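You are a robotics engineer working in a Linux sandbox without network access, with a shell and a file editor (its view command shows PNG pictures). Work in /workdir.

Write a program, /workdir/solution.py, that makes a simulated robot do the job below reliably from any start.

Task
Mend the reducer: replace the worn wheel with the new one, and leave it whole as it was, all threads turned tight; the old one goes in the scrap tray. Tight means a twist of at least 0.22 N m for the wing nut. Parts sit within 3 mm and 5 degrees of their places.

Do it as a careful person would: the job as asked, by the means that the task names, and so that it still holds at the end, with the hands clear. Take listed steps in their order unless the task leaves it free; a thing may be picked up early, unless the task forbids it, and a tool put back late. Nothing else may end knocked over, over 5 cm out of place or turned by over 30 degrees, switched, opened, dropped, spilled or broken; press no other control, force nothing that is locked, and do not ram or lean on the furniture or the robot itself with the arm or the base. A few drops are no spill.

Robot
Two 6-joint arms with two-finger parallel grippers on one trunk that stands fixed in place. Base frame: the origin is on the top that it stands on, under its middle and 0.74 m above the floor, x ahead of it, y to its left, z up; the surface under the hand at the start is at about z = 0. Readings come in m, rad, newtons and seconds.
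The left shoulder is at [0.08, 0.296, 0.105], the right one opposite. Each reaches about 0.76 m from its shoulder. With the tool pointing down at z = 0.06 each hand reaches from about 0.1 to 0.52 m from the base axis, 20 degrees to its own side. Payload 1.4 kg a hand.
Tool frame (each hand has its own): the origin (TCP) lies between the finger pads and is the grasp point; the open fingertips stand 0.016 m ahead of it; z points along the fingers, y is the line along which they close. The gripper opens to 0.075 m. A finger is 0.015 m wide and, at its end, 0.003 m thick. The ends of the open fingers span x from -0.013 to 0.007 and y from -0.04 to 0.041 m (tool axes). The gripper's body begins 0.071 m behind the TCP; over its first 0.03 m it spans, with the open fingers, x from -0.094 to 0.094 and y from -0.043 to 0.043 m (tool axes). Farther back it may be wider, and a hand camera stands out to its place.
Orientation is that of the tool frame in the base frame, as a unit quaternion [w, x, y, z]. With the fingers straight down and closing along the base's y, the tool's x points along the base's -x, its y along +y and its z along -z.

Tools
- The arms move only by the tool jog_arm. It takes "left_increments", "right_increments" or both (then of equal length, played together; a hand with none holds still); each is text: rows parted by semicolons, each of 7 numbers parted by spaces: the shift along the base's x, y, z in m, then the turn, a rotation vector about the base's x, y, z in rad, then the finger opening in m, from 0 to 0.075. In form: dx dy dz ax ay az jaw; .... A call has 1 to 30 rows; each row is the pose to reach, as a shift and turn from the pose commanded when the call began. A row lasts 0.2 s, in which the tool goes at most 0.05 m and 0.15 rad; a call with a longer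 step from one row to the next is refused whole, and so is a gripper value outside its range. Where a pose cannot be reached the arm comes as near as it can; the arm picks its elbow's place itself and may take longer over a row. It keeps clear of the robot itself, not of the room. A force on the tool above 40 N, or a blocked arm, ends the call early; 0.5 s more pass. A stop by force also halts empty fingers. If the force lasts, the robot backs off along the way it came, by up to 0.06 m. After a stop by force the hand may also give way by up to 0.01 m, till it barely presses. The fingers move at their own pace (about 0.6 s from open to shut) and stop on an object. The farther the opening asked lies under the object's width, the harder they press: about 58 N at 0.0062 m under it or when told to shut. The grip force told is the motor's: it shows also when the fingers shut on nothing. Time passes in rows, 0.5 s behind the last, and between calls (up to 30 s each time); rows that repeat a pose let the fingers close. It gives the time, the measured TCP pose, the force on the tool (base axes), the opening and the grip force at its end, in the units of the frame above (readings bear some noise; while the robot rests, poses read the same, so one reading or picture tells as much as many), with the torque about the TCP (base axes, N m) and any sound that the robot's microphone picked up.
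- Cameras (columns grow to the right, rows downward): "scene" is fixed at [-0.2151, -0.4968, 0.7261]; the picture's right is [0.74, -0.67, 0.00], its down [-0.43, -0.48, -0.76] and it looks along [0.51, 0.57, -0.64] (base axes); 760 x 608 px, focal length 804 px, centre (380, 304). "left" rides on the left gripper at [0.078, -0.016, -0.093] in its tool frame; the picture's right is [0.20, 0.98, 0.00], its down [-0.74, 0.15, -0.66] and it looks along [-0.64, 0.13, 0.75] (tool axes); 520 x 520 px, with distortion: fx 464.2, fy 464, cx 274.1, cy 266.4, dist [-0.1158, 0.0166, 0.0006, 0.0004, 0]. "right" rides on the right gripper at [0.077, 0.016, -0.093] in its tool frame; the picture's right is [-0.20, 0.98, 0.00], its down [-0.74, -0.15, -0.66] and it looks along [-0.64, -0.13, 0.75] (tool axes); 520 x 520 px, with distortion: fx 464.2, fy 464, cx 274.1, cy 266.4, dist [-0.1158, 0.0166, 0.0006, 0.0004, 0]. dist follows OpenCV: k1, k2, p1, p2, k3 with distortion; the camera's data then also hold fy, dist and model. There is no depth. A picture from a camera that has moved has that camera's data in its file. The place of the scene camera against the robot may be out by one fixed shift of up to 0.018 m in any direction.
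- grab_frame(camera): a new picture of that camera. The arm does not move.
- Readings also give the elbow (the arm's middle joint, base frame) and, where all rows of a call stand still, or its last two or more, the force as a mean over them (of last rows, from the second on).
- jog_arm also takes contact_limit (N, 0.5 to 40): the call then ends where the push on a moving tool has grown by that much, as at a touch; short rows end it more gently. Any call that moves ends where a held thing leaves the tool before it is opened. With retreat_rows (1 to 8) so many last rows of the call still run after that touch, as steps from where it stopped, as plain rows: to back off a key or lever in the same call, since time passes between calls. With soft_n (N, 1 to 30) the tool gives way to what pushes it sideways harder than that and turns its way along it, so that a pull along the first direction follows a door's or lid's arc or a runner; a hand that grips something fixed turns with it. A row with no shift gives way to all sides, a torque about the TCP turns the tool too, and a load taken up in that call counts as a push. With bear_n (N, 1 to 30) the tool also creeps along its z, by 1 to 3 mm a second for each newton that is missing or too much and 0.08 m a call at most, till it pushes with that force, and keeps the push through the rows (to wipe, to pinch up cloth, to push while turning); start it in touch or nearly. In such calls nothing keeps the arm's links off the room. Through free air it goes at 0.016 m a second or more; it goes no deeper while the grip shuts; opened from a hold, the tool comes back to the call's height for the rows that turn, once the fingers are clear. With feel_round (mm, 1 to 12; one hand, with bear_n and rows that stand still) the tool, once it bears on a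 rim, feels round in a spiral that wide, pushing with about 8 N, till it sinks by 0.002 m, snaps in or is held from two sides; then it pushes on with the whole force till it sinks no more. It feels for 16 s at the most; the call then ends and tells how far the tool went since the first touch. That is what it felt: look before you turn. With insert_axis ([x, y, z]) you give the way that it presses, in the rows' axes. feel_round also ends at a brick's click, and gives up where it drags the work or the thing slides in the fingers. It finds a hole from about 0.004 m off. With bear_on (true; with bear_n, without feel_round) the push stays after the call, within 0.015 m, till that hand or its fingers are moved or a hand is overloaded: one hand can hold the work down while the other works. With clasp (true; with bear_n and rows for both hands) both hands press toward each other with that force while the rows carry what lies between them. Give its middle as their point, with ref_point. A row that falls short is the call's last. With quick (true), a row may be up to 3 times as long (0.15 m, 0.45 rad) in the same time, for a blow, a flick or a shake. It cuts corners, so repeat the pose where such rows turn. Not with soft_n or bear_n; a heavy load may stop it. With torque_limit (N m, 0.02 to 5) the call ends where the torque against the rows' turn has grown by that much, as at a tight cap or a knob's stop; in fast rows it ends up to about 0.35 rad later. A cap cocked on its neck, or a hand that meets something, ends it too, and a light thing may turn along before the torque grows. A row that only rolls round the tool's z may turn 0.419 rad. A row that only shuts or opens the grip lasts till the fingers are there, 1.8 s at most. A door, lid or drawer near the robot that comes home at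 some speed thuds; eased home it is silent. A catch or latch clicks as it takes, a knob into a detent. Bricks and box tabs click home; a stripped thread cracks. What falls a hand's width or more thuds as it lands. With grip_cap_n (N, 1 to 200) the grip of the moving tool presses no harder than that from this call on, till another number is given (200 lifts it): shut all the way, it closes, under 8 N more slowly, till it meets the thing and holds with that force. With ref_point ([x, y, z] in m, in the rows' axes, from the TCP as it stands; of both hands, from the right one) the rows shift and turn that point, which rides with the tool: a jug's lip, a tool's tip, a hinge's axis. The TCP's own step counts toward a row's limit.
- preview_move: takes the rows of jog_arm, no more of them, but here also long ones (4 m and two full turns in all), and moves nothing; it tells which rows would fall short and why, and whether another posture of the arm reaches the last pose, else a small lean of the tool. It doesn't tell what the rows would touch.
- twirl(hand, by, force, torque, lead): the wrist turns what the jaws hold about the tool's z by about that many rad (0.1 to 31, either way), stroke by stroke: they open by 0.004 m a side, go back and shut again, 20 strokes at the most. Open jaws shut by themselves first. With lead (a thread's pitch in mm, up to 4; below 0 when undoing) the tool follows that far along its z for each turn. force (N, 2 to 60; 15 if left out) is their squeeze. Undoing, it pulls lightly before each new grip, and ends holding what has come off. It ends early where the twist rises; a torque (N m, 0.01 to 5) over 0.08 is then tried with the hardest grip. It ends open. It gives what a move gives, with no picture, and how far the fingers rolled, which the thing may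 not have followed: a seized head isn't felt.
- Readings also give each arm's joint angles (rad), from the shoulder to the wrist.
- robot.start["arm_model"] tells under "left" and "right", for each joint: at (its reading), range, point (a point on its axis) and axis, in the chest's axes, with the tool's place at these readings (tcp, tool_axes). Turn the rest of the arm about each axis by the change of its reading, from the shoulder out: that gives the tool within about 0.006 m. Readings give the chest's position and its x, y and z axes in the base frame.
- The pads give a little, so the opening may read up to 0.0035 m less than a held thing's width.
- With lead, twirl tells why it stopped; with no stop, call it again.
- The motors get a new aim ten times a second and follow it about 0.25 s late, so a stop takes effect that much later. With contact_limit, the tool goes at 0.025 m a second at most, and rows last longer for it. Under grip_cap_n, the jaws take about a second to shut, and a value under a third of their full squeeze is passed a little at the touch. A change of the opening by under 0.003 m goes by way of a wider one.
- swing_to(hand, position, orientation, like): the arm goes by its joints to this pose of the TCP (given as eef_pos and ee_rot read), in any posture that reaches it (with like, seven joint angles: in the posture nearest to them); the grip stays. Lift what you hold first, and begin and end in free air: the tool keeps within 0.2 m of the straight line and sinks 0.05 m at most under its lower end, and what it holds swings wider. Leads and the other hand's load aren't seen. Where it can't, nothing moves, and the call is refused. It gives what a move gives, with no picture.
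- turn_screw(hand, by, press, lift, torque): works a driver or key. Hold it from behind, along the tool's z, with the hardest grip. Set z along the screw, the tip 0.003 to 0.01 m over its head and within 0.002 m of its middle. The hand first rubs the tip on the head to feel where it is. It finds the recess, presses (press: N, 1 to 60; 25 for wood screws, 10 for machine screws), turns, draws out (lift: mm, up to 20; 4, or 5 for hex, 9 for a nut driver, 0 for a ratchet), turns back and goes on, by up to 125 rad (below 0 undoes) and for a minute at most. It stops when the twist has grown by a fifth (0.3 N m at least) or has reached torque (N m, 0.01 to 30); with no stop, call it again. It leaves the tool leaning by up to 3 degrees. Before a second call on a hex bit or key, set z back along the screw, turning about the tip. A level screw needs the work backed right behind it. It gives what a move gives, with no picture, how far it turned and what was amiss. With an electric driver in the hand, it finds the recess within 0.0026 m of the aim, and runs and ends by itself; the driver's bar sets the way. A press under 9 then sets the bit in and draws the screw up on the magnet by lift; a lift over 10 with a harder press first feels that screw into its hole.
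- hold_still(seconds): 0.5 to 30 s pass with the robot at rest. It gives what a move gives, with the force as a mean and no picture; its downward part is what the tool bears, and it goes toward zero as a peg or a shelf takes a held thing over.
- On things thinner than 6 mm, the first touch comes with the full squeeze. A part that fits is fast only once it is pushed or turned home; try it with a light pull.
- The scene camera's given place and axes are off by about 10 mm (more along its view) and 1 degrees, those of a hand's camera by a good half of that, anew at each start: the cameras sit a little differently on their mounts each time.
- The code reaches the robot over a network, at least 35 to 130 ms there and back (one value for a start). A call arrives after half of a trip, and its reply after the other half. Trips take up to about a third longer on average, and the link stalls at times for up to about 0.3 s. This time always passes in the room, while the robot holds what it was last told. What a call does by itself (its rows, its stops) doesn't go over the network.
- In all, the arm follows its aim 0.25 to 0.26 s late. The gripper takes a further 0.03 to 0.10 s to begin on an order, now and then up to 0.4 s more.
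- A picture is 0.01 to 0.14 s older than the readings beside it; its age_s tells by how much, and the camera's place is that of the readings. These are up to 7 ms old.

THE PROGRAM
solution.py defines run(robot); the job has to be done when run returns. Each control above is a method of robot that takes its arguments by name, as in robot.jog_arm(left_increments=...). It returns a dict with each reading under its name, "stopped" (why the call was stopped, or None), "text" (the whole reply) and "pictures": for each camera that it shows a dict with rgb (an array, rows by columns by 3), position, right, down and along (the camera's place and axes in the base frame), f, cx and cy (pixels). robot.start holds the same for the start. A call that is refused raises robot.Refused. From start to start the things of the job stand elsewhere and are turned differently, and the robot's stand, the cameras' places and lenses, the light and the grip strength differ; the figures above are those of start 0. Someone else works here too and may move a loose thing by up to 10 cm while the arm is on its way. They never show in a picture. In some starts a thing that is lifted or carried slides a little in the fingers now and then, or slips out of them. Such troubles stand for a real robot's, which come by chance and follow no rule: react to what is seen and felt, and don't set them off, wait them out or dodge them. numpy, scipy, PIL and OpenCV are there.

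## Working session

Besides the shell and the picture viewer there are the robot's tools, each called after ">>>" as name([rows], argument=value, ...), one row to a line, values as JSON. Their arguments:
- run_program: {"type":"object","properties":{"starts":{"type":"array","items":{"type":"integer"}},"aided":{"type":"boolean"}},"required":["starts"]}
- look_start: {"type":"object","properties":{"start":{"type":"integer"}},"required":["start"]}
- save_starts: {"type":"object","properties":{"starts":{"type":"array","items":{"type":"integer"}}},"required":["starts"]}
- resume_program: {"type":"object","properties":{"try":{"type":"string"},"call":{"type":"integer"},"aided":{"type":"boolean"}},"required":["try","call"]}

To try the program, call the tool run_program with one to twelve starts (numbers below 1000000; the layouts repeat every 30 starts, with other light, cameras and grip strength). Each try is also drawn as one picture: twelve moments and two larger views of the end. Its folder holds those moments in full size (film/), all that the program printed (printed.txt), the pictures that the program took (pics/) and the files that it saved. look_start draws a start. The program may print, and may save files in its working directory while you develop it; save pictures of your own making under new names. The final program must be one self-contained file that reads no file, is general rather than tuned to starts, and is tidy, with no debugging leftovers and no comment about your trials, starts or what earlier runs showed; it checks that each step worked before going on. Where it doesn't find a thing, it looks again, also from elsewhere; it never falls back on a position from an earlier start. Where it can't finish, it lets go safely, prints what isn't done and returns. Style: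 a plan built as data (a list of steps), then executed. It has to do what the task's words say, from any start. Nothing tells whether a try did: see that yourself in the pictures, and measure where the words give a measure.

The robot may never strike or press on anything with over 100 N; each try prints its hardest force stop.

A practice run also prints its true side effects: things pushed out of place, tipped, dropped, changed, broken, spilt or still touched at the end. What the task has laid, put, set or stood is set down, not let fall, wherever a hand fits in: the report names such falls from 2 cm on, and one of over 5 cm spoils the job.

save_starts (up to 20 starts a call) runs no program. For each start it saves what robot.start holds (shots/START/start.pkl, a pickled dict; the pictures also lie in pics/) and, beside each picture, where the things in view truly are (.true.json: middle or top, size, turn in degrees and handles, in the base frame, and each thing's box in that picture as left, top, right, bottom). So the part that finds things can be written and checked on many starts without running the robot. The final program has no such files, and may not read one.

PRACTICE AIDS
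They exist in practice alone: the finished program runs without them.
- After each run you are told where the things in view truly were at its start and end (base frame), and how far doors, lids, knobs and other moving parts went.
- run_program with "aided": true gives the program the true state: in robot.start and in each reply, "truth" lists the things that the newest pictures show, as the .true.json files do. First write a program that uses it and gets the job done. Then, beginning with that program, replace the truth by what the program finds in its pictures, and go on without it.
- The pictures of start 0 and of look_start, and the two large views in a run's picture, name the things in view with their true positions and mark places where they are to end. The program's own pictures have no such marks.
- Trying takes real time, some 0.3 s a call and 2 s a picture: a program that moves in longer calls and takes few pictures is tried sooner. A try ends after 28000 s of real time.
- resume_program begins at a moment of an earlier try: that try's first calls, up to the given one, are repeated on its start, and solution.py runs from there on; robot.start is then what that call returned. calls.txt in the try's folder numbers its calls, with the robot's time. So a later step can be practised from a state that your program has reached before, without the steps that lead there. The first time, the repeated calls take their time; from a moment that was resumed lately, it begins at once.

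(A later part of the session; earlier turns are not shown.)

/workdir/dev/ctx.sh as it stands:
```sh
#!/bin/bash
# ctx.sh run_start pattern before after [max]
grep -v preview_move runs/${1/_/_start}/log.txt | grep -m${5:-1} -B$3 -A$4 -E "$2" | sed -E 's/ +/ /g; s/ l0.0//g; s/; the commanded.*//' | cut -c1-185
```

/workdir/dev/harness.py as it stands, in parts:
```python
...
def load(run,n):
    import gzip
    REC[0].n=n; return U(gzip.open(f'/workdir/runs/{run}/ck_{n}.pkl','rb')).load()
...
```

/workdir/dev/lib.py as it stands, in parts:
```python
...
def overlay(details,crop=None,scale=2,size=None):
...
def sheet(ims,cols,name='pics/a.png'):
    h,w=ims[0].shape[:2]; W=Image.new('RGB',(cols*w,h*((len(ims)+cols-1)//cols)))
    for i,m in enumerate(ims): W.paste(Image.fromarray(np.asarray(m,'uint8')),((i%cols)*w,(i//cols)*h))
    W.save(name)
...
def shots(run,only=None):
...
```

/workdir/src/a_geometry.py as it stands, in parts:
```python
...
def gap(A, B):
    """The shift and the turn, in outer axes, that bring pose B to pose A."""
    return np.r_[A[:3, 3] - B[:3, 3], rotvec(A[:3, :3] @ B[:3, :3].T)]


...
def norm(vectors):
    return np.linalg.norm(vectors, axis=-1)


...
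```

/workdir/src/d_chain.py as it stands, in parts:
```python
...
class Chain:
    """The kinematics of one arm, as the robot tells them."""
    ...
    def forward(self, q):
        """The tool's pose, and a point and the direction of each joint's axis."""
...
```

```bash
cd /workdir && cat src/i_run.py; cat dev/harness.py; cat mk.sh; cat dev/ed.py; ls dev
```

```text
# ---------------------------------------------------------------- the job

def make_plan(fitter):
    """The steps: what each is called, what does it, and to what."""
    first, second = fitter.nuts
    return [
        ("find the reducer", fitter.find_reducer),
        ("map the table", fitter.map_table),
        ("find the new wheel", fitter.locate, fitter.new),
        ("find the scrap tray", fitter.locate, fitter.tray),
        ("make room to turn the wing nuts", fitter.make_room),
        ("take off the first wing nut", fitter.unscrew, first),
        ("take off the second wing nut", fitter.unscrew, second),
        ("take off the cover", fitter.lay_aside, fitter.cover),
        ("take off the spacer", fitter.lay_aside, fitter.spacer),
        ("put the worn wheel in the scrap tray", fitter.scrap, fitter.worn),
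        ("fit the new wheel", fitter.fit, fitter.new),
        ("fit the spacer", fitter.fit, fitter.spacer),
        ("fit the cover", fitter.fit, fitter.cover),
        ("put on the first wing nut", fitter.fit, first),
        ("tighten the first wing nut", fitter.screw_tight, first),
        ("put on the second wing nut", fitter.fit, second),
        ("tighten the second wing nut", fitter.screw_tight, second),
        ("leave the reducer where it stood", fitter.slide_back),
        ("take the hand away", fitter.withdraw),
    ]


def attempt(fitter, name, action, *things):
    """Do a step, and after a mishap try it again; tells whether it got done."""
    for mishaps in range(5):
        try:
            if mishaps:
                fitter.recover()
            action(*things)
            return True
        except (Trouble, fitter.robot.Refused) as trouble:
            print(f"{name}: {trouble}")
    return False


def run(robot):
    fitter = Fitter(robot)
    plan = make_plan(fitter)
    for index, step in enumerate(plan):
        if not attempt(fitter, *step):
            attempt(fitter, "let go", fitter.give_up)
            print("Not done: " + "; ".join(name for name, *_ in plan[index:]))
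            return
    print("The reducer is mended.")


import pickle, os, time, traceback
np.set_printoptions(precision=1,suppress=True,linewidth=200)
class Rec:
    def __init__(s,robot,n=0): s.r=robot; s.start=robot.start; s.Refused=robot.Refused; s.n=n; s.truth=robot.start.get('truth'); s.t=0; s.last=robot.start
    def __getattr__(s,name):
        if name.startswith('__'): raise AttributeError(name)
        def f(**kw):
            try: r=getattr(s.r,name)(**kw)
            finally: s.n+=1
            if 'truth' in r and name=='grab_frame': s.truth=r['truth']
            if 't' in r: s.t=r['t']; s.last=r
            x=[l for l in r['text'].split('\n') if not l.startswith(('t:','left_','right_','chest','taken','every row')) and 'joints allow' not in l and not l.startswith('stops so far')]
            if x or r['stopped']: log(f'! {name}:',' / '.join(x)[:300])
            return r
        return f
REC=[None]; K=[0]; FITS=[]; DEPTH=[0]; T0=time.time(); LOG=[None]; JOB=[None]; MOVES=[]
def log(*a):
    if LOG[0] is None: LOG[0]=open('log.txt','a')
    print('[%d %.0fs]'%(REC[0].n,REC[0].t)+' '*DEPTH[0],*a,file=LOG[0],flush=True)
_tr=Trouble.__init__
def tinit(s,*a): _tr(s,*a); log('!!!! TROUBLE',*a)
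Trouble.__init__=tinit
def ps(T): return 'None' if T is None else '%s y%.1f l%.1f'%(T[:3,3],yaw_of(T)/DEG,min(lean_of(T),np.pi-lean_of(T))/DEG)
_fit=Fit.__init__
def fit_init(s,sights,*a,**k): _fit(s,sights,*a,**k); s._s=sights; FITS.append(s); del FITS[:-12]
Fit.__init__=fit_init
def draw(fit,name):
    shot,shape,T,others=fit._s(fit.x)[-1]
    rows,px,nm=traced(shot,shape,T,others)
    if not hasattr(shot,'marks'): shot.marks=[]
    if len(px): shot.marks.append((name,px,*nearest_edges(shot,px,nm,2)))
TN={'first wing nut':'wing nut','second wing nut':'wing nut','cover':'side cover','spacer':'steel spacer','reducer':'keyed shaft'}
def tru(th):
    ts=[t for t in REC[0].truth or [] if t['name']==TN.get(th.name,th.name) and 'centre' in t]
    if not ts or th.at is None: return ''
    t=min(ts,key=lambda t:norm(np.array(t['centre'])*1000-th.at[:3,3]))
    return ' TRUE [%.0f %.0f %.0f] y%s l%s'%(t['centre'][0]*1000,t['centre'][1]*1000,t['foot_top_z'][0]*1000,t['yaw'],t['tilt'])
def watch(cls,name,fits=False,before=False):
    if not hasattr(cls,name): return
    f=getattr(cls,name)
    def g(s,*a,**k):
        th=next((x for x in a if isinstance(x,Thing)),None)
        if name in('check_hold','feed','let_go','set_down','slide_on','draw_off'): th=s.held
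        if name in('sight','orient'): th=s.reducer
        if before: log(name,th.name if th else '',*[ps(x) for x in a if isinstance(x,np.ndarray) and x.shape==(4,4)],*['%.2f'%x for x in a if np.isscalar(x)],'...')
        if fits: FITS.clear()
        DEPTH[0]+=1; n0=REC[0].n
        try: r=f(s,*a,**k)
        except Trouble:
            if fits and FITS: draw(max(FITS,key=lambda f:f.score),name); log(name,'failed','/'.join('%.2f'%f.score for f in FITS),tru(th) if th else '')
            raise
        finally: DEPTH[0]-=1
        o=[name,'' if r is None or isinstance(r,(Shot,Fit)) else r if not isinstance(r,Leg) else 'cost %.1f grip %.0f goal %s %s'%(r.cost,r.grip/DEG,ps(r.goal),r.carrier and r.carrier.name)]
        if fits and FITS:
            b=max(FITS,key=lambda f:f.score); draw(b,name); o.append('sc '+'/'.join('%.2f'%f.score for f in FITS[:6])+' n%d'%b.count)
            if name=='find_mount': o.append(b.x[:3])
        if name=='feed': o.append('to %.1f calls %d'%(a[0][2,3],REC[0].n-n0))
        if name=='spin': o.append('by %.2f M %.2f w %.1f'%(a[1],s.arm.twist,s.arm.width))
        if name in('grasp','travel'): o.append('%s hand %s w %.1f calls %d'%(s.arm.side,ps(s.arm.at),s.arm.width,REC[0].n-n0))
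        if name=='check_hold': o.append('local %s rot %s'%(th.local[:3,3],th.local[:2,2]/DEG))
        if name=='calibrate': e=s.arm.errors; o.append('%s err %s %s %s'%(s.arm.side,e[:6]/DEG,e[6:9],e[9:12]/DEG))
        if th is not None: o.append('%s %s%s'%(th.name,ps(th.at),tru(th) if fits else ''))
        log(*o); return r
    setattr(cls,name,g)
for n in('sight','orient','recognise','follow','on_peg'): watch(Bench,n,True)
watch(Arm,'find_mount',True); watch(Fitter,'check_hold',True)
for n in('calibrate','find'): watch(Bench,n,before=True)
watch(Bench,'travel')
for n in('take','set_down','slide_on','recover'): watch(Fitter,n,before=True)
watch(Bench,'vacant'); watch(Fitter,'slide_reducer',before=True)
for n in('stroke_for','next_leg','grasp','feed','spin','let_go'): watch(Fitter,n)
_drive=Arm.drive
def drive(s,path,**k):
    q0=s.q
    try: _drive(s,path,**k)
    finally: MOVES.append(dict(n=REC[0].n,side=s.side,q0=q0,path=path[-3:],q=s.q,aim=s.chain.solve(s.aim,s.q),weight=s.load[2],droop=s.droop.copy(),free=s.free,F=REC[0].last.get(s.side+'_force')))
Arm.drive=drive
_snap=Arm.snap
def snap(s,*a,**k):
    shot=_snap(s,*a,**k); shot.n=REC[0].n; shot.mount=s.mount; shot.truth=REC[0].truth; shot.q=s.q; shot.side=s.side; shot.width=s.width
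    shot.things={t.name:t.at for t in JOB[0].things}; SHOTS.append(shot); flush(3); return shot
Arm.snap=snap; SHOTS=[]
_init=Shot.__init__
def init(s,p): _init(s,p); s.picture=p
Shot.__init__=init
def flush(keep=0):
    while len(SHOTS)>keep:
        s=SHOTS.pop(0); d={k:v for k,v in s.__dict__.items() if k not in('rgb','responses','clear','picture')}
        d['picture']={**s.picture,'rgb':cv2.imencode('.jpg',np.asarray(s.picture['rgb']),[cv2.IMWRITE_JPEG_QUALITY,95])[1]}; d['clear']=cv2.imencode('.png',s.clear)[1]
        with open('shots.pkl','ab') as f: pickle.dump(d,f)
class P(pickle.Pickler):
    def persistent_id(s,o): return 'robot' if isinstance(o,Rec) else ('cls',o.__name__) if isinstance(o,type) and globals().get(o.__name__) is o and o.__module__==__name__ else None
class U(pickle.Unpickler):
    def persistent_load(s,i): return REC[0] if i=='robot' else globals()[i[1]]
def save(job,k):
    import gzip
    with gzip.open(f'ck_{REC[0].n}.pkl','wb') as f: P(f).dump((job,k))
def load(run,n):
    import gzip
    REC[0].n=n; return U(gzip.open(f'/workdir/runs/{run}/ck_{n}.pkl','rb')).load()
RESUME=None; UNTIL=99
def main(robot):
    job,k0=load(*RESUME) if RESUME else (Fitter(robot),0); JOB[0]=job
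    for k,(name,action,*args) in list(enumerate(make_plan(job)))[k0:UNTIL]:
        save(job,k); log('=====',k,name)
        if 'attempt' in globals():
            if not attempt(job,name,action,*args): print('GAVE UP'); attempt(job,'let go',job.give_up); break
        else: action(*args)
    print('end: call %d, %.0f s (real %.0f)'%(robot.n,robot.t,time.time()-T0))
def run(robot):
    REC[0]=Rec(robot)
    try: main(REC[0])
    except Exception: print(traceback.format_exc()[-900:]); log(traceback.format_exc())
    finally: flush(); pickle.dump(MOVES,open('moves.pkl','wb'))
#!/bin/bash
cd /workdir; (cat src/*.py dev/harness.py; for a in "$@"; do echo "$a"; done) > solution.py; python3 -m pyflakes solution.py 2>/dev/null | head; python3 -c "import ast;ast.parse(open('solution.py').read())"
def sub(p,a,b,n=1):
    p='/workdir/'+p; s=open(p).read()
    assert s.count(a)>=1 and (n==0 or s.count(a)==n),(p,s.count(a),a[:60])
    open(p,'w').write(s.replace(a,b))
def between(p,a,b,new):
    p='/workdir/'+p; s=open(p).read(); i=s.index(a); j=s.index(b,i+1) if b else len(s)
    open(p,'w').write(s[:i]+new+s[j:])
A,B,C,D,E,F,G,H,I=['src/'+x for x in 'a_geometry.py b_vision.py c_shapes.py d_chain.py e_arm.py f_things.py g_bench.py h_job.py i_run.py'.split()]
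bundle.py
cams.pkl
col.py
ctx.sh
e1.py
e2.py
ed.py
fing.pkl
fing0.py
fing1.py
fric.py
fric2.py
fric3.py
harness.py
hous1.py
kin.py
kin1.py
kin2.py
kp.py
lib.py
mounts.pkl
moved.py
mv.py
parts1.py
parts2.py
parts3.py
parts4.py
parts5.py
pnp0.py
prev.py
show.py
slides.py
src_old
t_hold.py
t_map.py
t_spot.py
tr.py
x.py
```

```bash
cd /workdir && for s in 101 131 111; do echo "== $s"; dev/ctx.sh 029_$s 'missed the spacer' 16 14 1 | cut -c1-200; done
```

```text
== 101
[231 386s] travel left hand [207.1 491.9 38.2] y54.9 l0.5 w 37.2 calls 1
[232 386s] check_hold sc 0.75/0.75/0.75/0.74/0.75 n209 local [-0.3 0.1 26.4] rot [0.2 0.1] cover [207. 492.3 11.8] y100.1 l0.4 TRUE [216 491 8] y10.0 l0
[235 391s] let_go cover [207.3 493.6 2.5] y100.4
[236 391s] follow True sc 0.79 n219 cover [206.7 493.5 2.9] y100.5 TRUE [216 492 0] y10.0 l0
[236 391s] set_down cover [206.7 493.5 2.9] y100.5
[236 391s] ===== 8 take off the spacer
[237 396s] travel left hand [189.3 167.3 119.6] y-44.7 l0.3 w 75.0 calls 1
[238 396s] sight True sc 0.90 n197 reducer [206.4 154.8 0. ] y0.4 TRUE [214 156 4] y-180.0 l0
[238 396s] on_peg True sc 0.72/0.72/0.72 n59 spacer [206.4 154.8 49.6] y0.4 TRUE [214 156 50] y-90.0 l0
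[241 396s] next_leg cost 1.0 grip 320 goal [256. 300. 0.] y110.0 None spacer [206.4 154.8 49.6] y0.4
[242 400s] travel left hand [208.1 302. 102.1] y-0.7 l0.7 w 75.0 calls 1
[243 400s] vacant True
[243 400s] take spacer 5.59 ...
[244 403s] travel left hand [204.9 154.5 95.1] y-39.2 l0.2 w 38.0 calls 1
[245 403s] sight True sc 0.89 n163 reducer [206.4 154.7 0. ] y0.4 TRUE [214 156 4] y-180.0 l0
[247 404s] sight True sc 0.88 n159 reducer [206.5 155. 0. ] y0.5 TRUE [214 156 4] y-180.0 l0
[249 406s] !!!! TROUBLE the fingers missed the spacer
[249 406s] recover ...
[251 410s] travel left hand [210.5 151.1 115.1] y-39.7 l0.1 w 37.2 calls 1
[251 410s] recover 
[252 412s] travel left hand [190.8 169.9 118.5] y-44.7 l0.3 w 75.0 calls 1
[253 412s] sight True sc 0.89 n197 reducer [206.5 154.8 0. ] y0.4 TRUE [214 156 4] y179.0 l0
[253 412s] on_peg True sc 0.72/0.73/0.73 n59 spacer [206.5 154.8 49.6] y0.4 TRUE [214 156 50] y-92.0 l0
[256 412s] next_leg cost 1.0 grip 320 goal [256. 300. 0.] y110.0 None spacer [206.5 154.8 49.6] y0.4
[257 415s] travel left hand [210.6 302.4 100.8] y-0.5 l0.2 w 75.0 calls 1
[258 415s] vacant True
[258 415s] take spacer 5.59 ...
[259 418s] travel left hand [207.3 154.5 96.7] y-39.1 l0.5 w 38.0 calls 1
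[260 418s] sight True sc 0.88 n166 reducer [206.4 154.9 0. ] y0.4 TRUE [214 156 4] y179.0 l0
[262 419s] sight True sc 0.86 n161 reducer [206.2 154.9 0. ] y0.4 TRUE [214 156 4] y179.0 l0
[264 422s] grasp left hand [205.7 154.7 65.9] y-39.4 w 20.8 calls 6 spacer [206.2 154.9 49.6] y0.4
== 131
[230 367s] travel left hand [204.7 492.5 38.5] y54.9 l0.4 w 37.5 calls 1
[231 367s] check_hold sc 0.75/0.75/0.76/0.76/0.75 n216 local [-0.3 -0.1 25.9] rot [0.2 0.1] cover [204.8 492.8 12.6] y100.0 l0.5 TRUE [214 492 10] y10.0 l0
[234 372s] let_go cover [204.4 492.1 2.2] y100.0
[235 372s] follow True sc 0.80 n219 cover [204.2 491.1 2.6] y99.9 TRUE [213 491 0] y10.0 l0
[235 372s] set_down cover [204.2 491.1 2.6] y99.9
[235 372s] ===== 8 take off the spacer
[236 377s] travel left hand [189.9 168.3 116.8] y-45.1 l0.7 w 75.0 calls 1
[237 377s] sight True sc 0.89 n195 reducer [205.5 153.9 0. ] y0.9 TRUE [214 155 4] y-179.0 l0
[237 377s] on_peg True sc 0.76/0.76/0.48 n59 spacer [205.5 153.9 49.3] y0.9 TRUE [214 155 50] y-89.0 l0
[240 377s] next_leg cost 0.9 grip 320 goal [256. 316. 0.] y110.0 None spacer [205.5 153.9 49.3] y0.9
[241 380s] travel left hand [208.7 312.2 102. ] y4.5 l0.5 w 75.0 calls 1
[242 380s] vacant True
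[242 380s] take spacer 5.59 ...
[243 383s] travel left hand [207.3 153.8 95.9] y-38.7 l0.2 w 38.1 calls 1
[244 383s] sight True sc 0.88 n165 reducer [205.7 154.1 0. ] y1.0 TRUE [214 155 4] y-179.0 l0
[246 384s] sight True sc 0.90 n160 reducer [205.5 153.9 0. ] y1.0 TRUE [214 155 4] y-179.0 l0
[248 386s] !!!! TROUBLE the fingers missed the spacer
[248 386s] recover ...
[250 389s] travel left hand [210. 151.8 115.5] y-39.0 w 37.2 calls 1
[250 389s] recover 
[251 391s] travel left hand [191.5 169.6 117.6] y-44.9 l0.1 w 75.0 calls 1
[252 391s] sight True sc 0.87 n196 reducer [205.3 153.9 0. ] y0.9 TRUE [214 155 4] y-180.0 l0
[252 391s] on_peg True sc 0.74/0.75/0.36 n60 spacer [205.3 153.9 49.4] y0.9 TRUE [214 155 50] y-91.0 l0
[255 391s] next_leg cost 0.9 grip 320 goal [256. 316. 0.] y110.0 None spacer [205.3 153.9 49.4] y0.9
[256 394s] travel left hand [209.4 313.7 102.4] y4.3 l0.5 w 75.0 calls 1
[257 394s] vacant True
[257 394s] take spacer 5.59 ...
[258 397s] travel left hand [203.9 154.4 95.2] y-38.6 l0.5 w 38.1 calls 1
[259 397s] sight True sc 0.88 n167 reducer [205.2 153.9 0. ] y0.9 TRUE [214 155 4] y-180.0 l0
[261 398s] sight True sc 0.88 n160 reducer [205.5 154.2 0. ] y0.9 TRUE [214 155 4] y-180.0 l0
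[263 401s] grasp left hand [205. 154.2 66.3] y-38.8 l0.3 w 20.5 calls 6 spacer [205.5 154.2 49.4] y0.9
== 111
[186 305s] travel left hand [354.9 336.3 36.3] y-5.5 l0.4 w 37.2 calls 2
[187 305s] check_hold sc 0.84/0.84/0.85/0.85/0.85 n212 local [-0. 0.1 25.6] rot [0.2 0.1] cover [354.8 336.4 10.7] y39.9 l0.2 TRUE [372 340 9] y-49.0 l0
[190 310s] let_go cover [356.8 336.7 0.9] y39.9
[191 310s] follow True sc 0.88 n217 cover [356.4 336.9 1.5] y40.1 TRUE [373 340 0] y-49.0 l0
[191 310s] set_down cover [356.4 336.9 1.5] y40.1
[191 310s] ===== 8 take off the spacer
[192 314s] travel left hand [188.5 164.1 120.2] y-46.9 l0.5 w 75.0 calls 1
[193 314s] sight True sc 0.95 n197 reducer [201.3 147.3 0. ] y-0.7 TRUE [220 150 4] y-180.0 l0
[193 314s] on_peg True sc 0.76/0.77/0.77 n59 spacer [201.3 147.3 49.9] y-0.7 TRUE [220 150 50] y-90.0 l0
[196 314s] next_leg cost 0.0 grip 310 goal [204. -4. 0.] y-10.0 None spacer [201.3 147.3 49.9] y-0.7
[197 317s] travel left hand [183.7 39.1 99.6] y-64.2 l0.3 w 75.0 calls 1
[198 317s] vacant True
[198 317s] take spacer 5.41 ...
[199 320s] travel left hand [201.8 146.6 94.8] y-51.0 l0.3 w 38.0 calls 1
[200 320s] sight True sc 0.95 n165 reducer [201.2 147.4 0. ] y-0.6 TRUE [220 150 4] y-180.0 l0
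[203 322s] sight True sc 0.96 n159 reducer [200.8 147.2 0. ] y-0.6 TRUE [220 150 4] y-180.0 l0
[207 326s] !!!! TROUBLE the fingers missed the spacer
[207 326s] recover ...
[209 329s] travel left hand [201.7 147.6 115.6] y-50.8 l0.1 w 37.4 calls 1
[209 329s] recover 
[210 331s] travel left hand [185.6 162.6 118.7] y-47.6 l0.1 w 75.0 calls 1
[211 331s] sight True sc 0.97 n195 reducer [200.9 147.3 0. ] y-0.6 TRUE [220 150 4] y-180.0 l0
[211 331s] on_peg True sc 0.74/0.75/0.75 n60 spacer [200.9 147.3 50.2] y-0.6 TRUE [220 150 50] y-90.0 l0
[214 331s] next_leg cost 0.0 grip 310 goal [204. -4. 0.] y-10.0 None spacer [200.9 147.3 50.2] y-0.6
[215 333s] travel left hand [182. 41.5 102.8] y-64.3 l0.4 w 75.0 calls 1
[216 333s] vacant True
[216 333s] take spacer 5.41 ...
[217 336s] travel left hand [200.2 147.4 94.8] y-51.1 l0.6 w 38.0 calls 1
[218 336s] sight True sc 0.95 n165 reducer [201. 147.3 0. ] y-0.6 TRUE [220 150 4] y-180.0 l0
[220 337s] sight True sc 0.96 n161 reducer [200.9 147.4 0. ] y-0.6 TRUE [220 150 4] y-180.0 l0
[226 343s] grasp left hand [200.6 148.1 66.5] y-50.8 l0.3 w 20.6 calls 10 spacer [200.9 147.4 50.2] y-0.6
```

```bash
cd /workdir && cat dev/ctx.sh dev/mv.py dev/show.py dev/lib.py dev/tr.py; ls runs | tail -15; ls runs/029_start101 | head -40
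```

```text
#!/bin/bash
# ctx.sh run_start pattern before after [max]
grep -v preview_move runs/${1/_/_start}/log.txt | grep -m${5:-1} -B$3 -A$4 -E "$2" | sed -E 's/ +/ /g; s/ l0.0//g; s/; the commanded.*//' | cut -c1-185
exec(open('dev/lib.py').read())
run=sys.argv[1].replace('_','_start'); a,b=map(int,sys.argv[2:4])
st=pickle.load(open('shots/0/start.pkl','rb'))
np.set_printoptions(precision=1)
for m in pickle.load(open(f'runs/{run}/moves.pkl','rb')):
    if a<=m['n']<=b:
        c=Chain(st,m['side']); g=m['path'][-1]; T=c.forward(m['q'])[0]
        if np.isscalar(g): print(m['n'],'jaw',g,T[:3,3],m['F']); continue
        e=gap(T,c.forward(g)[0]); f=gap(c.forward(m['aim'])[0],c.forward(g)[0])
        print(m['n'],T[:3,3],'err',e[:3],e[3:]/DEG,'aim',f[:3],'F',m['F'],'droop',m['droop']*1000)
exec(open('dev/lib.py').read())
# usage: show.py size cols run:n,n,n run:a-b
size,cols=int(sys.argv[1]),int(sys.argv[2]); ims=[]
for arg in sys.argv[3:]:
    run,ns=arg.split(':'); run=os.path.basename(glob.glob(f'runs/{run.replace("_","_start")}')[0]); want=set()
    for x in ns.split(','):
        a,*b=x.split('-'); want|=set(range(int(a),int(b[0] if b else a)+1))
    for n,s in shots(run,want).items():
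        im=bright(s,size=size).copy(); f=size/520
        if not os.environ.get('PLAIN'):
            for name,px,off,st in getattr(s,'marks',[]):
                for p,o,w in zip(px,off,st): cv2.circle(im,(int(((p[0]+.5)*f-.5)*16),int(((p[1]+.5)*f-.5)*16)),14,(0,255,0) if abs(o)<1 and w>0.15 else (255,0,0),-1,cv2.LINE_AA,4)
        cv2.putText(im,f'{run.replace("_start","_")}:{n}',(5,size-8),0,0.5,(255,255,0),1); ims.append(im)
sheet(ims,cols)
import glob,pickle,sys,os
for _f in sorted(glob.glob('/workdir/src/*.py')): exec(compile(open(_f).read(),_f,'exec'))
from PIL import Image
np.set_printoptions(precision=2,suppress=True,linewidth=200)
def overlay(details,crop=None,scale=2,size=None):
    shot=details[0][0]
    if crop is None:
        P=np.vstack([d[2] for d in details]); c=(P.min(0)+P.max(0))/2; h=(P.max(0)-P.min(0)).max()/2+15; crop=(c[0]-h,c[1]-h,2*h)
    if size: scale=size/crop[2]
    n=int(round(crop[2]*scale))
    M=np.array([[scale,0,-crop[0]*scale],[0,scale,-crop[1]*scale]],float)
    im=cv2.warpAffine((255*(shot.rgb/255)**0.75).astype('uint8'),M,(n,n),flags=cv2.INTER_CUBIC)
    for _,rows,px,nm,off,st in details:
        for p,o,s in zip(px,off,st):
            q=(p-crop[:2])*scale
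            cv2.circle(im,(int(q[0]*16),int(q[1]*16)),20,(0,255,0) if abs(o)<1 and s>0.15 else (255,0,0),-1,cv2.LINE_AA,4)
    return im
def sheet(ims,cols,name='pics/a.png'):
    h,w=ims[0].shape[:2]; W=Image.new('RGB',(cols*w,h*((len(ims)+cols-1)//cols)))
    for i,m in enumerate(ims): W.paste(Image.fromarray(np.asarray(m,'uint8')),((i%cols)*w,(i//cols)*h))
    W.save(name)
def rpose(r,h):
    w,x,y,z=r[h+'_ee_rot']
    return pose(1000*np.array(r[h+'_eef_pos']),Rotation.from_quat([x,y,z,w]).as_matrix())
def trace(*a): pass
def shots(run,only=None):
    out={}
    with open(f'/workdir/runs/{run}/shots.pkl','rb') as f:
        while True:
            try: d=pickle.load(f)
            except EOFError: return out
            if only is not None and d['n'] not in only: continue
            d['picture']['rgb']=cv2.imdecode(d['picture']['rgb'],-1); d['clear']=cv2.imdecode(d['clear'],-1)
            s=Shot(d['picture']); s.__dict__.update(d); out[d['n']]=s
def bright(s,crop=None,size=None):
    im=(255*(s.picture['rgb']/255)**0.75).astype('uint8')
    if crop: im=im[crop[1]:crop[1]+crop[2],crop[0]:crop[0]+crop[2]]
    return cv2.resize(im,(size,size),interpolation=cv2.INTER_CUBIC) if size else im
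exec(open('dev/lib.py').read())
# usage: tr.py run names... : prints changes of the true poses
run=os.path.basename(glob.glob(f'runs/{sys.argv[1].replace("_","_start")}')[0]); last={}
with open(f'runs/{run}/shots.pkl','rb') as f:
    while True:
        try: d=pickle.load(f)
        except EOFError: break
        for t in d['truth'] or []:
            if 'centre' in t and any(a in t['name'] for a in sys.argv[2:]):
                v=(tuple(np.round(np.array(t['centre'])*1000).astype(int).tolist()),t['yaw'],t['tilt'])
                if last.get(t['name'])!=v: print(d['n'],t['name'],v); last[t['name']]=v
026_start63
027_start63
028_start63
029_start101
029_start102
029_start106
029_start109
029_start110
029_start111
029_start115
029_start118
029_start131
029_start93
029_start96
029_start97
calls.txt
ck_0.pkl
ck_104.pkl
ck_157.pkl
ck_20.pkl
ck_211.pkl
ck_236.pkl
ck_275.pkl
ck_305.pkl
ck_32.pkl
ck_338.pkl
ck_35.pkl
ck_370.pkl
ck_402.pkl
ck_424.pkl
ck_473.pkl
ck_500.pkl
ck_558.pkl
ck_56.pkl
ck_722.pkl
film
film.png
log.txt
moves.pkl
pics
printed.txt
shots.pkl
solution.py
```

```bash
cd /workdir && dev/ctx.sh 029_96 'TROUBLE' 14 30 1 | cut -c1-200; python3 dev/show.py 420 3 029_96:505,508,521 ; grep -n "next_leg" runs/029_start96/log.txt | cut -c1-170
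```

```text
[252 391s] travel left hand [228.4 343.9 146.5] y13.6 l0.5 w 75.0 calls 1
[253 395s] travel right hand [104.5 -56.3 73.5] y79.0 l0.9 w 75.0 calls 1
[254 395s] recognise True sc 0.73/0.73/0.74 n218 worn wheel [110.6 -30.3 0.1] y-30.7 TRUE [117 -27 0] y149.0 l0
[254 395s] find True worn wheel [110.6 -30.3 0.1] y-30.7
[256 395s] next_leg cost 0.0 grip 110 goal [ 211.9 -259.9 2.2] y-92.5 scrap tray worn wheel [110.6 -30.3 0.1] y-30.7
[256 395s] take worn wheel 1.92 ...
[260 399s] travel right hand [110.5 -30.1 58.1] y79.3 l0.1 w 44.9 calls 4
[261 399s] follow True sc 0.75 n215 worn wheel [110.7 -30.1 0.1] y-30.9 TRUE [117 -27 0] y149.0 l0
[264 402s] follow True sc 0.70 n201 worn wheel [110. -30.2 -0.1] y-30.6 TRUE [117 -27 0] y149.0 l0
[267 404s] grasp right hand [109.5 -29.4 33.6] y79.2 l0.1 w 29.4 calls 11 worn wheel [110. -30.2 -0.1] y-30.6
[269 406s] check_hold sc 0.68/0.68/0.68/0.68/0.68 n177 local [ 0.3 -0. 33.2] rot [0.2 0.2] worn wheel [110.1 -29.2 8.7] y-30.5 l0.1 TRUE [117 -25 8] y150.0 l0
[269 406s] take worn wheel [110.1 -29.2 8.7] y-30.5 l0.1
[269 406s] set_down worn wheel [ 211.9 -259.9 2.2] y-92.5 ...
[270 408s] ! jog_arm: stopped in row 7 (right hand): the held thing left the tool
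[270 408s] !!!! TROUBLE the right arm was stopped: stopped in row 7 (right hand): the held thing left the tool
[270 408s] recover ...
[272 411s] travel right hand [152.1 -60.9 111.2] y68.8 l0.3 w 30.4 calls 1
[272 411s] recover 
[272 411s] find scrap tray ...
[273 414s] travel right hand [ 201.1 -259.5 148.7] y14.9 l0.5 w 75.0 calls 1
[274 414s] recognise True sc 0.80/0.80/0.80 n263 scrap tray [ 211.6 -259.7 -1.5] y87.5 TRUE [221 -252 0] y-92.0 l0
[274 414s] find True scrap tray [ 211.6 -259.7 -1.5] y87.5
[274 414s] find worn wheel ...
[275 417s] travel right hand [144.7 -89. 75.8] y68.7 l1.0 w 75.0 calls 1
[276 417s] recognise True sc 0.59/0.57/0.32 n137 worn wheel [111.6 -28.1 -1.6] y-43.1 TRUE [117 -26 0] y149.0 l0
[277 419s] travel right hand [125.2 -47.5 75.5] y113.2 l0.2 w 75.0 calls 1
[278 419s] recognise True sc 0.74/0.74/0.74 n218 worn wheel [111.2 -29.8 0.3] y-42.6 TRUE [117 -26 0] y149.0 l0
[278 419s] find True worn wheel [111.2 -29.8 0.3] y-42.6
[280 419s] next_leg cost 0.0 grip 120 goal [ 211.6 -259.7 2.5] y-102.5 scrap tray worn wheel [111.2 -29.8 0.3] y-42.6
[280 419s] take worn wheel 2.09 ...
[281 422s] travel right hand [110.6 -29.6 60. ] y77.8 l0.6 w 44.9 calls 1
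[282 422s] follow True sc 0.74 n214 worn wheel [110.7 -29.2 0.2] y-42.7 TRUE [117 -26 0] y149.0 l0
[284 423s] follow True sc 0.71 n203 worn wheel [110.8 -28.8 0.1] y-42.7 TRUE [117 -26 0] y149.0 l0
[286 425s] grasp right hand [111.3 -28.8 33.6] y77.0 l0.1 w 29.4 calls 6 worn wheel [110.8 -28.8 0.1] y-42.7
[288 427s] check_hold sc 0.67/0.67/0.66/0.66/0.67 n177 local [ 0.2 0. 33.3] rot [0.3 0. ] worn wheel [111.4 -28.9 8.9] y-42.6 l0.1 TRUE [118 -25 8] y150.0 l0
[288 427s] take worn wheel [111.4 -28.9 8.9] y-42.6 l0.1
[288 427s] set_down worn wheel [ 211.6 -259.7 2.5] y-102.5 ...
[289 431s] travel right hand [ 200.8 -261. 144.2] y15.0 l0.4 w 29.4 calls 1
[290 431s] recognise True sc 0.80/0.80/0.80 n199 scrap tray [ 211.2 -259.1 -1.3] y87.5 TRUE [221 -252 0] y-92.0 l0
[291 433s] travel right hand [ 209.8 -258.3 46.7] y16.8 l0.1 w 29.4 calls 1
[292 433s] check_hold sc 0.65/0.64/0.65/0.64/0.64 n177 local [ 0.3 0. 33.2] rot [0.3 0. ] worn wheel [ 209.5 -258.4 13.5] y-102.8 l0.2 TRUE [218 -253 14] y89.0 l1
[295 437s] let_go worn wheel [ 211.3 -257.9 2.8] y-102.8
[296 437s] follow True sc 0.74 n212 worn wheel [ 210.6 -259.1 2.6] y-102.8 TRUE [219 -253 4] y89.0 l0
[296 437s] set_down worn wheel [ 210.6 -259.1 2.6] y-102.8
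[296 437s] ===== 10 fit the new wheel
88:[97 163s] next_leg cost 0.6 grip 0 goal [216. 168.   0.] y-40.0 l0.0 None first wing nut [175.6  85.6  63.8] y-106.7 l0.0
124:[150 268s] next_leg cost 0.6 grip 0 goal [ 96. 104.   0.] y-30.0 l0.0 None second wing nut [255.6   5.2  64.4] y-81.5 l0.0
146:[176 295s] next_leg cost 0.0 grip 315 goal [304. 232.   0.] y20.0 l0.0 None cover [215.2  44.7  47.9] y-0.3 l0.0
171:[201 324s] next_leg cost 2.0 grip 310 goal [108.  40.   0.] y-30.0 l0.0 None spacer [215.4  44.8  50. ] y-0.3 l0.0
202:[228 358s] next_leg cost 0.0 grip 310 goal [112. -32.   0.] y-30.0 l0.0 None worn wheel [215.3  44.9  18.3] y0.2 l0.0
231:[256 395s] next_leg cost 0.0 grip 110 goal [ 211.9 -259.9    2.2] y-92.5 l0.0 scrap tray worn wheel [110.6 -30.3   0.1] y-30.7 l0.0
256:[280 419s] next_leg cost 0.0 grip 120 goal [ 211.6 -259.7    2.5] y-102.5 l0.0 scrap tray worn wheel [111.2 -29.8   0.3] y-42.6 l0.0
278:[300 441s] next_leg cost 0.0 grip 270 goal [112. -32.   0.] y170.0 l0.0 None new wheel [  85.  -124.5   -0.6] y174.1 l0.0
301:[322 468s] next_leg cost 0.0 grip 120 goal [215.   44.7  18. ] y-180.0 l0.0 reducer new wheel [  86.3 -123.3    1.4] y174.4 l0.0
336:[359 503s] next_leg cost 2.0 grip 310 goal [215.1  44.9  50. ] y-0.2 l0.0 reducer spacer [107.3  40.3   0.5] y-30.0 l0.0
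366:[389 531s] next_leg cost 0.0 grip 315 goal [215.1  44.5  48. ] y-0.3 l0.0 reducer cover [303.6 233.2  -0.5] y20.0 l0.0
396:[420 562s] next_leg cost 0.0 grip 0 goal [175.7  84.8  58. ] y-60.4 l0.0 reducer first wing nut [215.3 169.4   0.1] y-39.7 l0.0
476:[510 689s] next_leg cost 2.4 grip 0 goal [253.8   3.4  58. ] y-50.8 l0.0 reducer second wing nut [ 95.1 103.8  -0.1] y-29.2 l0.0
490:[536 711s] next_leg cost 2.4 grip 0 goal [253.8   3.4  58. ] y-50.8 l0.0 reducer second wing nut [ 95.4 103.9  -0.1] y-29.2 l0.0
504:[560 731s] next_leg cost 2.4 grip 0 goal [253.8   3.4  58. ] y-50.8 l0.0 reducer second wing nut [ 95.2 103.9  -0.2] y-29.2 l0.0
518:[588 754s] next_leg cost 2.4 grip 0 goal [253.8   3.4  58. ] y-50.8 l0.0 reducer second wing nut [ 95.2 104.   -0.1] y-29.0 l0.0
532:[611 774s] next_leg cost 2.4 grip 0 goal [253.8   3.4  58. ] y-50.8 l0.0 reducer second wing nut [ 95.5 103.8  -0.4] y-29.1 l0.0
```

View /workdir/runs/029_start96/film.png

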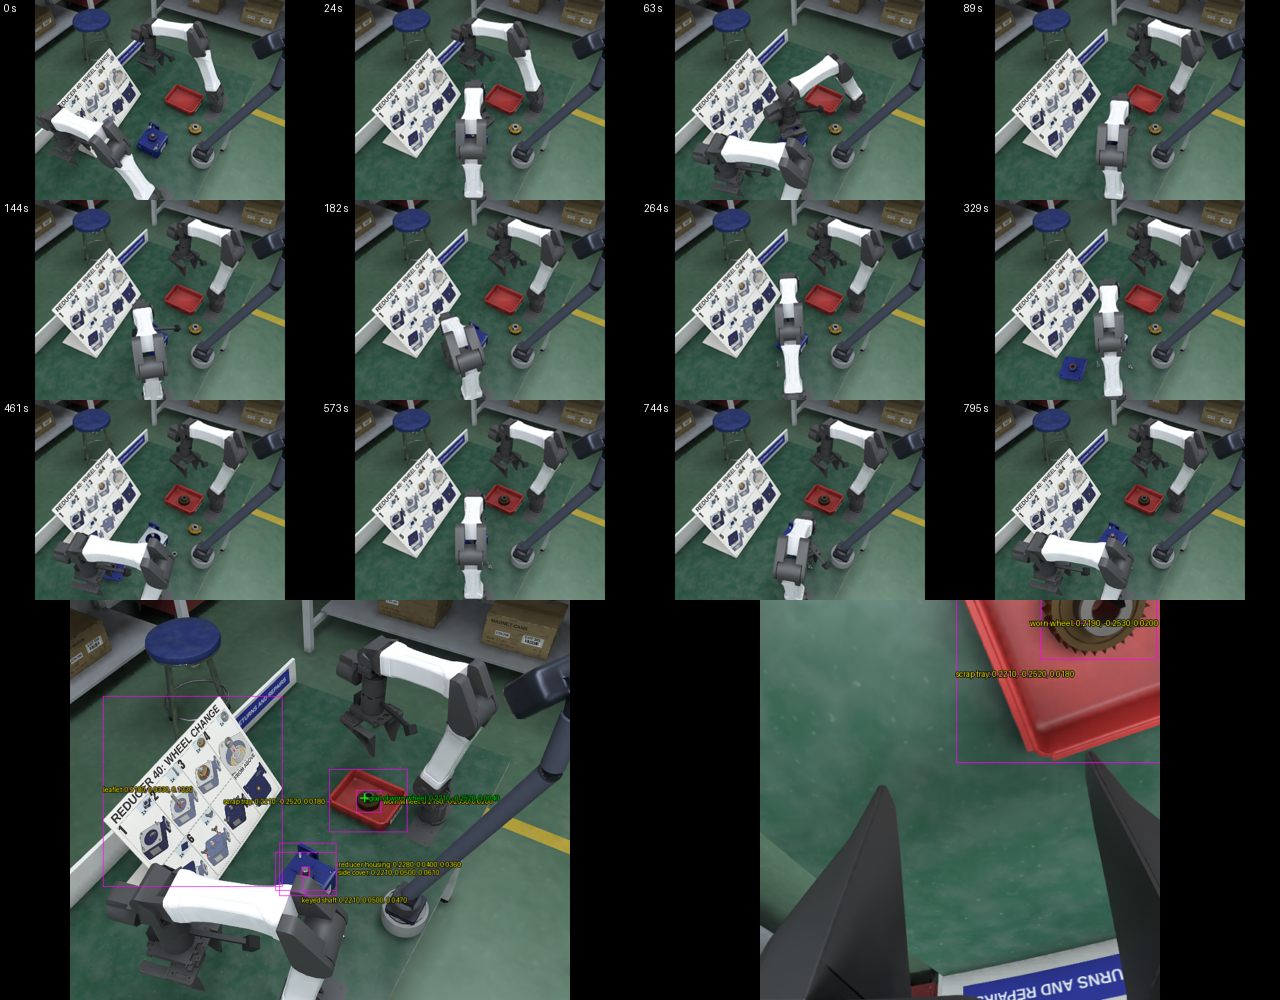

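```bash
cd /workdir && dev/ctx.sh 029_111 '^\[47[0-9] ' 0 40 1 | cut -c1-200; python3 dev/show.py 520 2 029_111:474,476,478,480
```

```text
[470 639s] grasp left hand [127.3 20. 16.5] y-79.7 l0.2 w 12.6 calls 9 second wing nut [127.8 20. 1.3] y100.2
[472 640s] check_hold sc 0.70/0.70/0.66/0.68/0.71 n82 local [ 0.1 0.2 15.3] rot [ 0.4 -0.2] second wing nut [127.2 19.9 10.5] y99.8 TRUE [148 22 10] y-79.0 l0
[472 640s] take second wing nut [127.2 19.9 10.5] y99.8
[472 640s] slide_on second wing nut [239.9 106.1 58. ] y129.2 ...
[473 643s] travel left hand [239.8 105.5 102.5] y-50.9 l0.3 w 12.6 calls 1
[474 643s] check_hold sc 0.69/0.68/0.70/0.77/0.65 n81 local [ 3.3 -0.4 12.4] rot [-3.5 0.2] second wing nut [237.5 107.7 90.1] y129.5 l3.5 TRUE [259 109 87] y-50.0 l0
[474 643s] sight True sc 0.89 n77 reducer [200.5 146.9 0. ] y-0.7 TRUE [220 150 4] y180.0 l0
[478 646s] check_hold sc 0.71/0.63/0.54/0.71/0.72 n82 local [ 3.2 -0.3 12.5] rot [-3.5 0.1] second wing nut [239.5 107.5 73.9] y129.2 l0.3 TRUE [261 110 69] y-51.0 l3
[478 646s] sight True sc 0.89 n72 reducer [200.8 146.8 0. ] y-0.7 TRUE [220 150 4] y180.0 l0
[489 655s] feed True to 66.0 calls 2 second wing nut [238.3 108.6 67.2] y130.2 l0.6
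[496 672s] feed False to 60.0 calls 7 second wing nut [238.1 107.9 66.7] y125.2 l0.3
[500 678s] feed True to 74.0 calls 4 second wing nut [238.7 108.1 69.6] y127.3 l0.9
[501 679s] feed True to 74.0 calls 1 second wing nut [238.8 107.6 72.9] y125.5 l0.5
[502 679s] check_hold sc 0.70/0.66/0.71/0.75/0.66 n85 local [ 3.2 -0.4 12.6] rot [-3.7 0.2] second wing nut [238.7 107.6 72.8] y125.6 l0.7 TRUE [261 110 69] y-54.0 l0
[502 679s] sight True sc 0.88 n73 reducer [200.8 146.6 0. ] y-0.8 TRUE [220 150 4] y180.0 l0
[505 681s] check_hold sc 0.70/0.71/0.67/0.76/0.58 n83 local [ 0. 0. 15.8] rot [-1.8 0.5] second wing nut [243.7 103.5 71.5] y129.2 l2.1 TRUE [262 107 71] y-50.0 l1
[505 681s] sight True sc 0.88 n66 reducer [200.9 147. 0. ] y-0.6 TRUE [220 150 4] y180.0 l0
[509 685s] feed True to 66.0 calls 1 second wing nut [240.5 106.1 67.5] y129.7 l0.2
[510 686s] feed True to 60.0 calls 1 second wing nut [240. 105.6 64.3] y129.5 l0.4
[512 689s] let_go second wing nut [240. 105.6 64.3] y129.5
[513 689s] sight True sc 0.89 n75 reducer [200.9 146.9 0. ] y-0.6 TRUE [220 150 4] y180.0 l0
[513 689s] on_peg True sc 0.75/0.75/0.74 n120 second wing nut [240.5 106.5 64.5] y129.6 TRUE [260 110 64] y-50.0 l0
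[513 689s] slide_on second wing nut [240.5 106.5 64.5] y129.6
[513 689s] ===== 16 tighten the second wing nut
[514 692s] travel left hand [241.6 103.7 99.5] y-47.1 l0.1 w 74.8 calls 1
[515 692s] sight True sc 0.84 n66 reducer [200.9 147. 0. ] y-0.5 TRUE [220 150 4] y180.0 l0
[515 692s] on_peg True sc 0.77/0.77/0.77 n120 second wing nut [240.5 106.7 64.4] y129.8 TRUE [260 110 64] y-50.0 l0
[516 692s] stroke_for 3.839724354387525 second wing nut [240.5 106.7 64.4] y129.8
[517 694s] travel left hand [239.4 107.3 103.7] y-50.0 l0.5 w 43.6 calls 1
[518 694s] sight True sc 0.90 n88 reducer [200.7 146.7 0. ] y-0.6 TRUE [220 150 4] y180.0 l0
[521 696s] sight True sc 0.90 n77 reducer [200.8 146.9 0. ] y-0.6 TRUE [220 150 4] y180.0 l0
[526 701s] grasp left hand [241. 105.2 80.9] y-50.2 l0.2 w 12.8 calls 10 second wing nut [240.4 106.5 64.4] y129.8
[531 722s] spin by -12.57 M 0.06 w 12.8 second wing nut [240.4 106.5 62.2] y129.8
[532 722s] sight True sc 0.86 n81 reducer [200.5 146.7 0. ] y-0.8 TRUE [220 150 4] y180.0 l0
[532 722s] on_peg True sc 0.76/0.76/0.49 n99 second wing nut [239.9 106.1 62.1] y136.7 TRUE [260 110 62] y-42.0 l0
[537 743s] spin by -12.57 M 0.09 w 12.8 second wing nut [239.9 106.1 60.2] y129.5
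[538 743s] sight True sc 0.84 n90 reducer [200.3 146.4 0. ] y-0.9 TRUE [220 150 4] y180.0 l0
[538 743s] on_peg True sc 0.66/0.54/0.66 n88 second wing nut [239.7 105.8 60.2] y146.1 TRUE [260 110 60] y-34.0 l0
[542 760s] spin by -10.36 M 0.12 w 12.6 second wing nut [239.7 105.8 58.6] y-104.3
[543 760s] sight True sc 0.79 n113 reducer [199.9 146.2 0. ] y-0.7 TRUE [220 150 4] y180.0 l0
[543 760s] on_peg True sc 0.67/0.63/0.43 n88 second wing nut [239.4 105.7 58.5] y-87.8 TRUE [260 110 58] y93.0 l0
```

```bash
cd /workdir && cat > /tmp/m.py <<'E'
exec(open('dev/lib.py').read())
st=pickle.load(open('shots/0/start.pkl','rb')); C={s:Chain(st,s) for s in('left','right')}
from collections import defaultdict
D=defaultdict(list)
for run in sorted(glob.glob('runs/029_*')):
    last=None;k=0
    for m in pickle.load(open(run+'/moves.pkl','rb')):
        g=m['path'][-1]
        if np.isscalar(g): last=None; continue
        c=C[m['side']]; G=c.forward(g)[0]; e=gap(G,c.forward(m['q'])[0]); miss=max(norm(e[:2]),0.6*abs(e[2]),50*norm(e[3:]))
        k=k+1 if last is not None and len(m['path'])==1 and norm(gap(G,last)[:3])<1.0 and m['free'] else 0
        last=G
        if m['free'] and not(run.endswith('96') and m['n']>505): D[k].append((round(miss,1),run[-3:],m['n']))
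for k in sorted(D): v=sorted(D[k]); print(k,len(v),v[len(v)//2][0],v[-4:])
E
python3 /tmp/m.py
```

```text
0 1700 1.2 [(np.float64(18.0), '101', 700), (np.float64(19.4), '101', 723), (np.float64(22.6), '101', 721), (np.float64(30.8), '131', 615)]
1 232 0.9 [(np.float64(3.2), '131', 594), (np.float64(3.5), '102', 379), (np.float64(5.3), '101', 705), (np.float64(7.8), '101', 663)]
2 117 0.7 [(np.float64(2.5), 't96', 259), (np.float64(2.7), '101', 672), (np.float64(3.8), '101', 706), (np.float64(6.7), '101', 664)]
3 56 0.7 [(np.float64(2.1), '131', 411), (np.float64(2.3), '101', 707), (np.float64(2.7), '101', 673), (np.float64(4.4), '101', 665)]
4 25 0.8 [(np.float64(1.5), 't97', 453), (np.float64(2.7), '101', 674), (np.float64(3.5), '111', 480), (np.float64(4.0), '101', 666)]
5 12 1.0 [(np.float64(1.5), 't97', 454), (np.float64(2.4), '111', 481), (np.float64(2.8), '101', 675), (np.float64(3.4), '101', 667)]
6 8 1.0 [(np.float64(1.0), 't97', 455), (np.float64(2.5), '111', 482), (np.float64(3.0), '101', 668), (np.float64(3.2), '101', 676)]
7 4 2.1 [(np.float64(0.7), 't97', 469), (np.float64(0.9), '111', 296), (np.float64(2.1), '111', 483), (np.float64(3.4), '101', 677)]
8 3 1.8 [(np.float64(0.7), '111', 297), (np.float64(1.8), '111', 484), (np.float64(3.4), '101', 678)]
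9 1 1.4 [(np.float64(1.4), '111', 485)]
10 1 1.6 [(np.float64(1.6), '111', 486)]
11 1 0.8 [(np.float64(0.8), '111', 487)]
```

```bash
cd /workdir && cat dev/t_hold.py; cat > /tmp/v.py <<'E'
exec(open('dev/lib.py').read())
S=shots('029_start111',{472,474,502,505}); ims=[]
for n,s in S.items():
    name,px,off,st=s.marks[0]
    ims.append(overlay([(s,None,px,None,off,st)],crop=(170,190,220),size=500))
sheet(ims,2)
E
python3 /tmp/v.py
```

```text
exec(open('dev/lib.py').read())
from types import SimpleNamespace as NS
import time
for run,n,part in [('022_start15',253,wheel('new wheel',1.89,.95)),('022_start4',207,wheel('worn wheel',1.16,.39))]:
    s=shots(run,[n])[n]; arm=NS(at=s.camera@inv(s.mount),width=s.width); part.put(s.things[part.name],arm)
    t=time.time(); Fitter.check_hold(NS(arm=arm,held=part),s); f=refined(s,part.shape,part.at,(),[.1]*6)
    print(part.local[:3,3],part.local[:2,2]/DEG,part.at[:3,3],yaw_of(part.at)/DEG,lean_of(part.at)/DEG,f.score,keyway_turn(s,part.at)/DEG,[t for t in s.truth if t['name']==part.name],time.time()-t)
```

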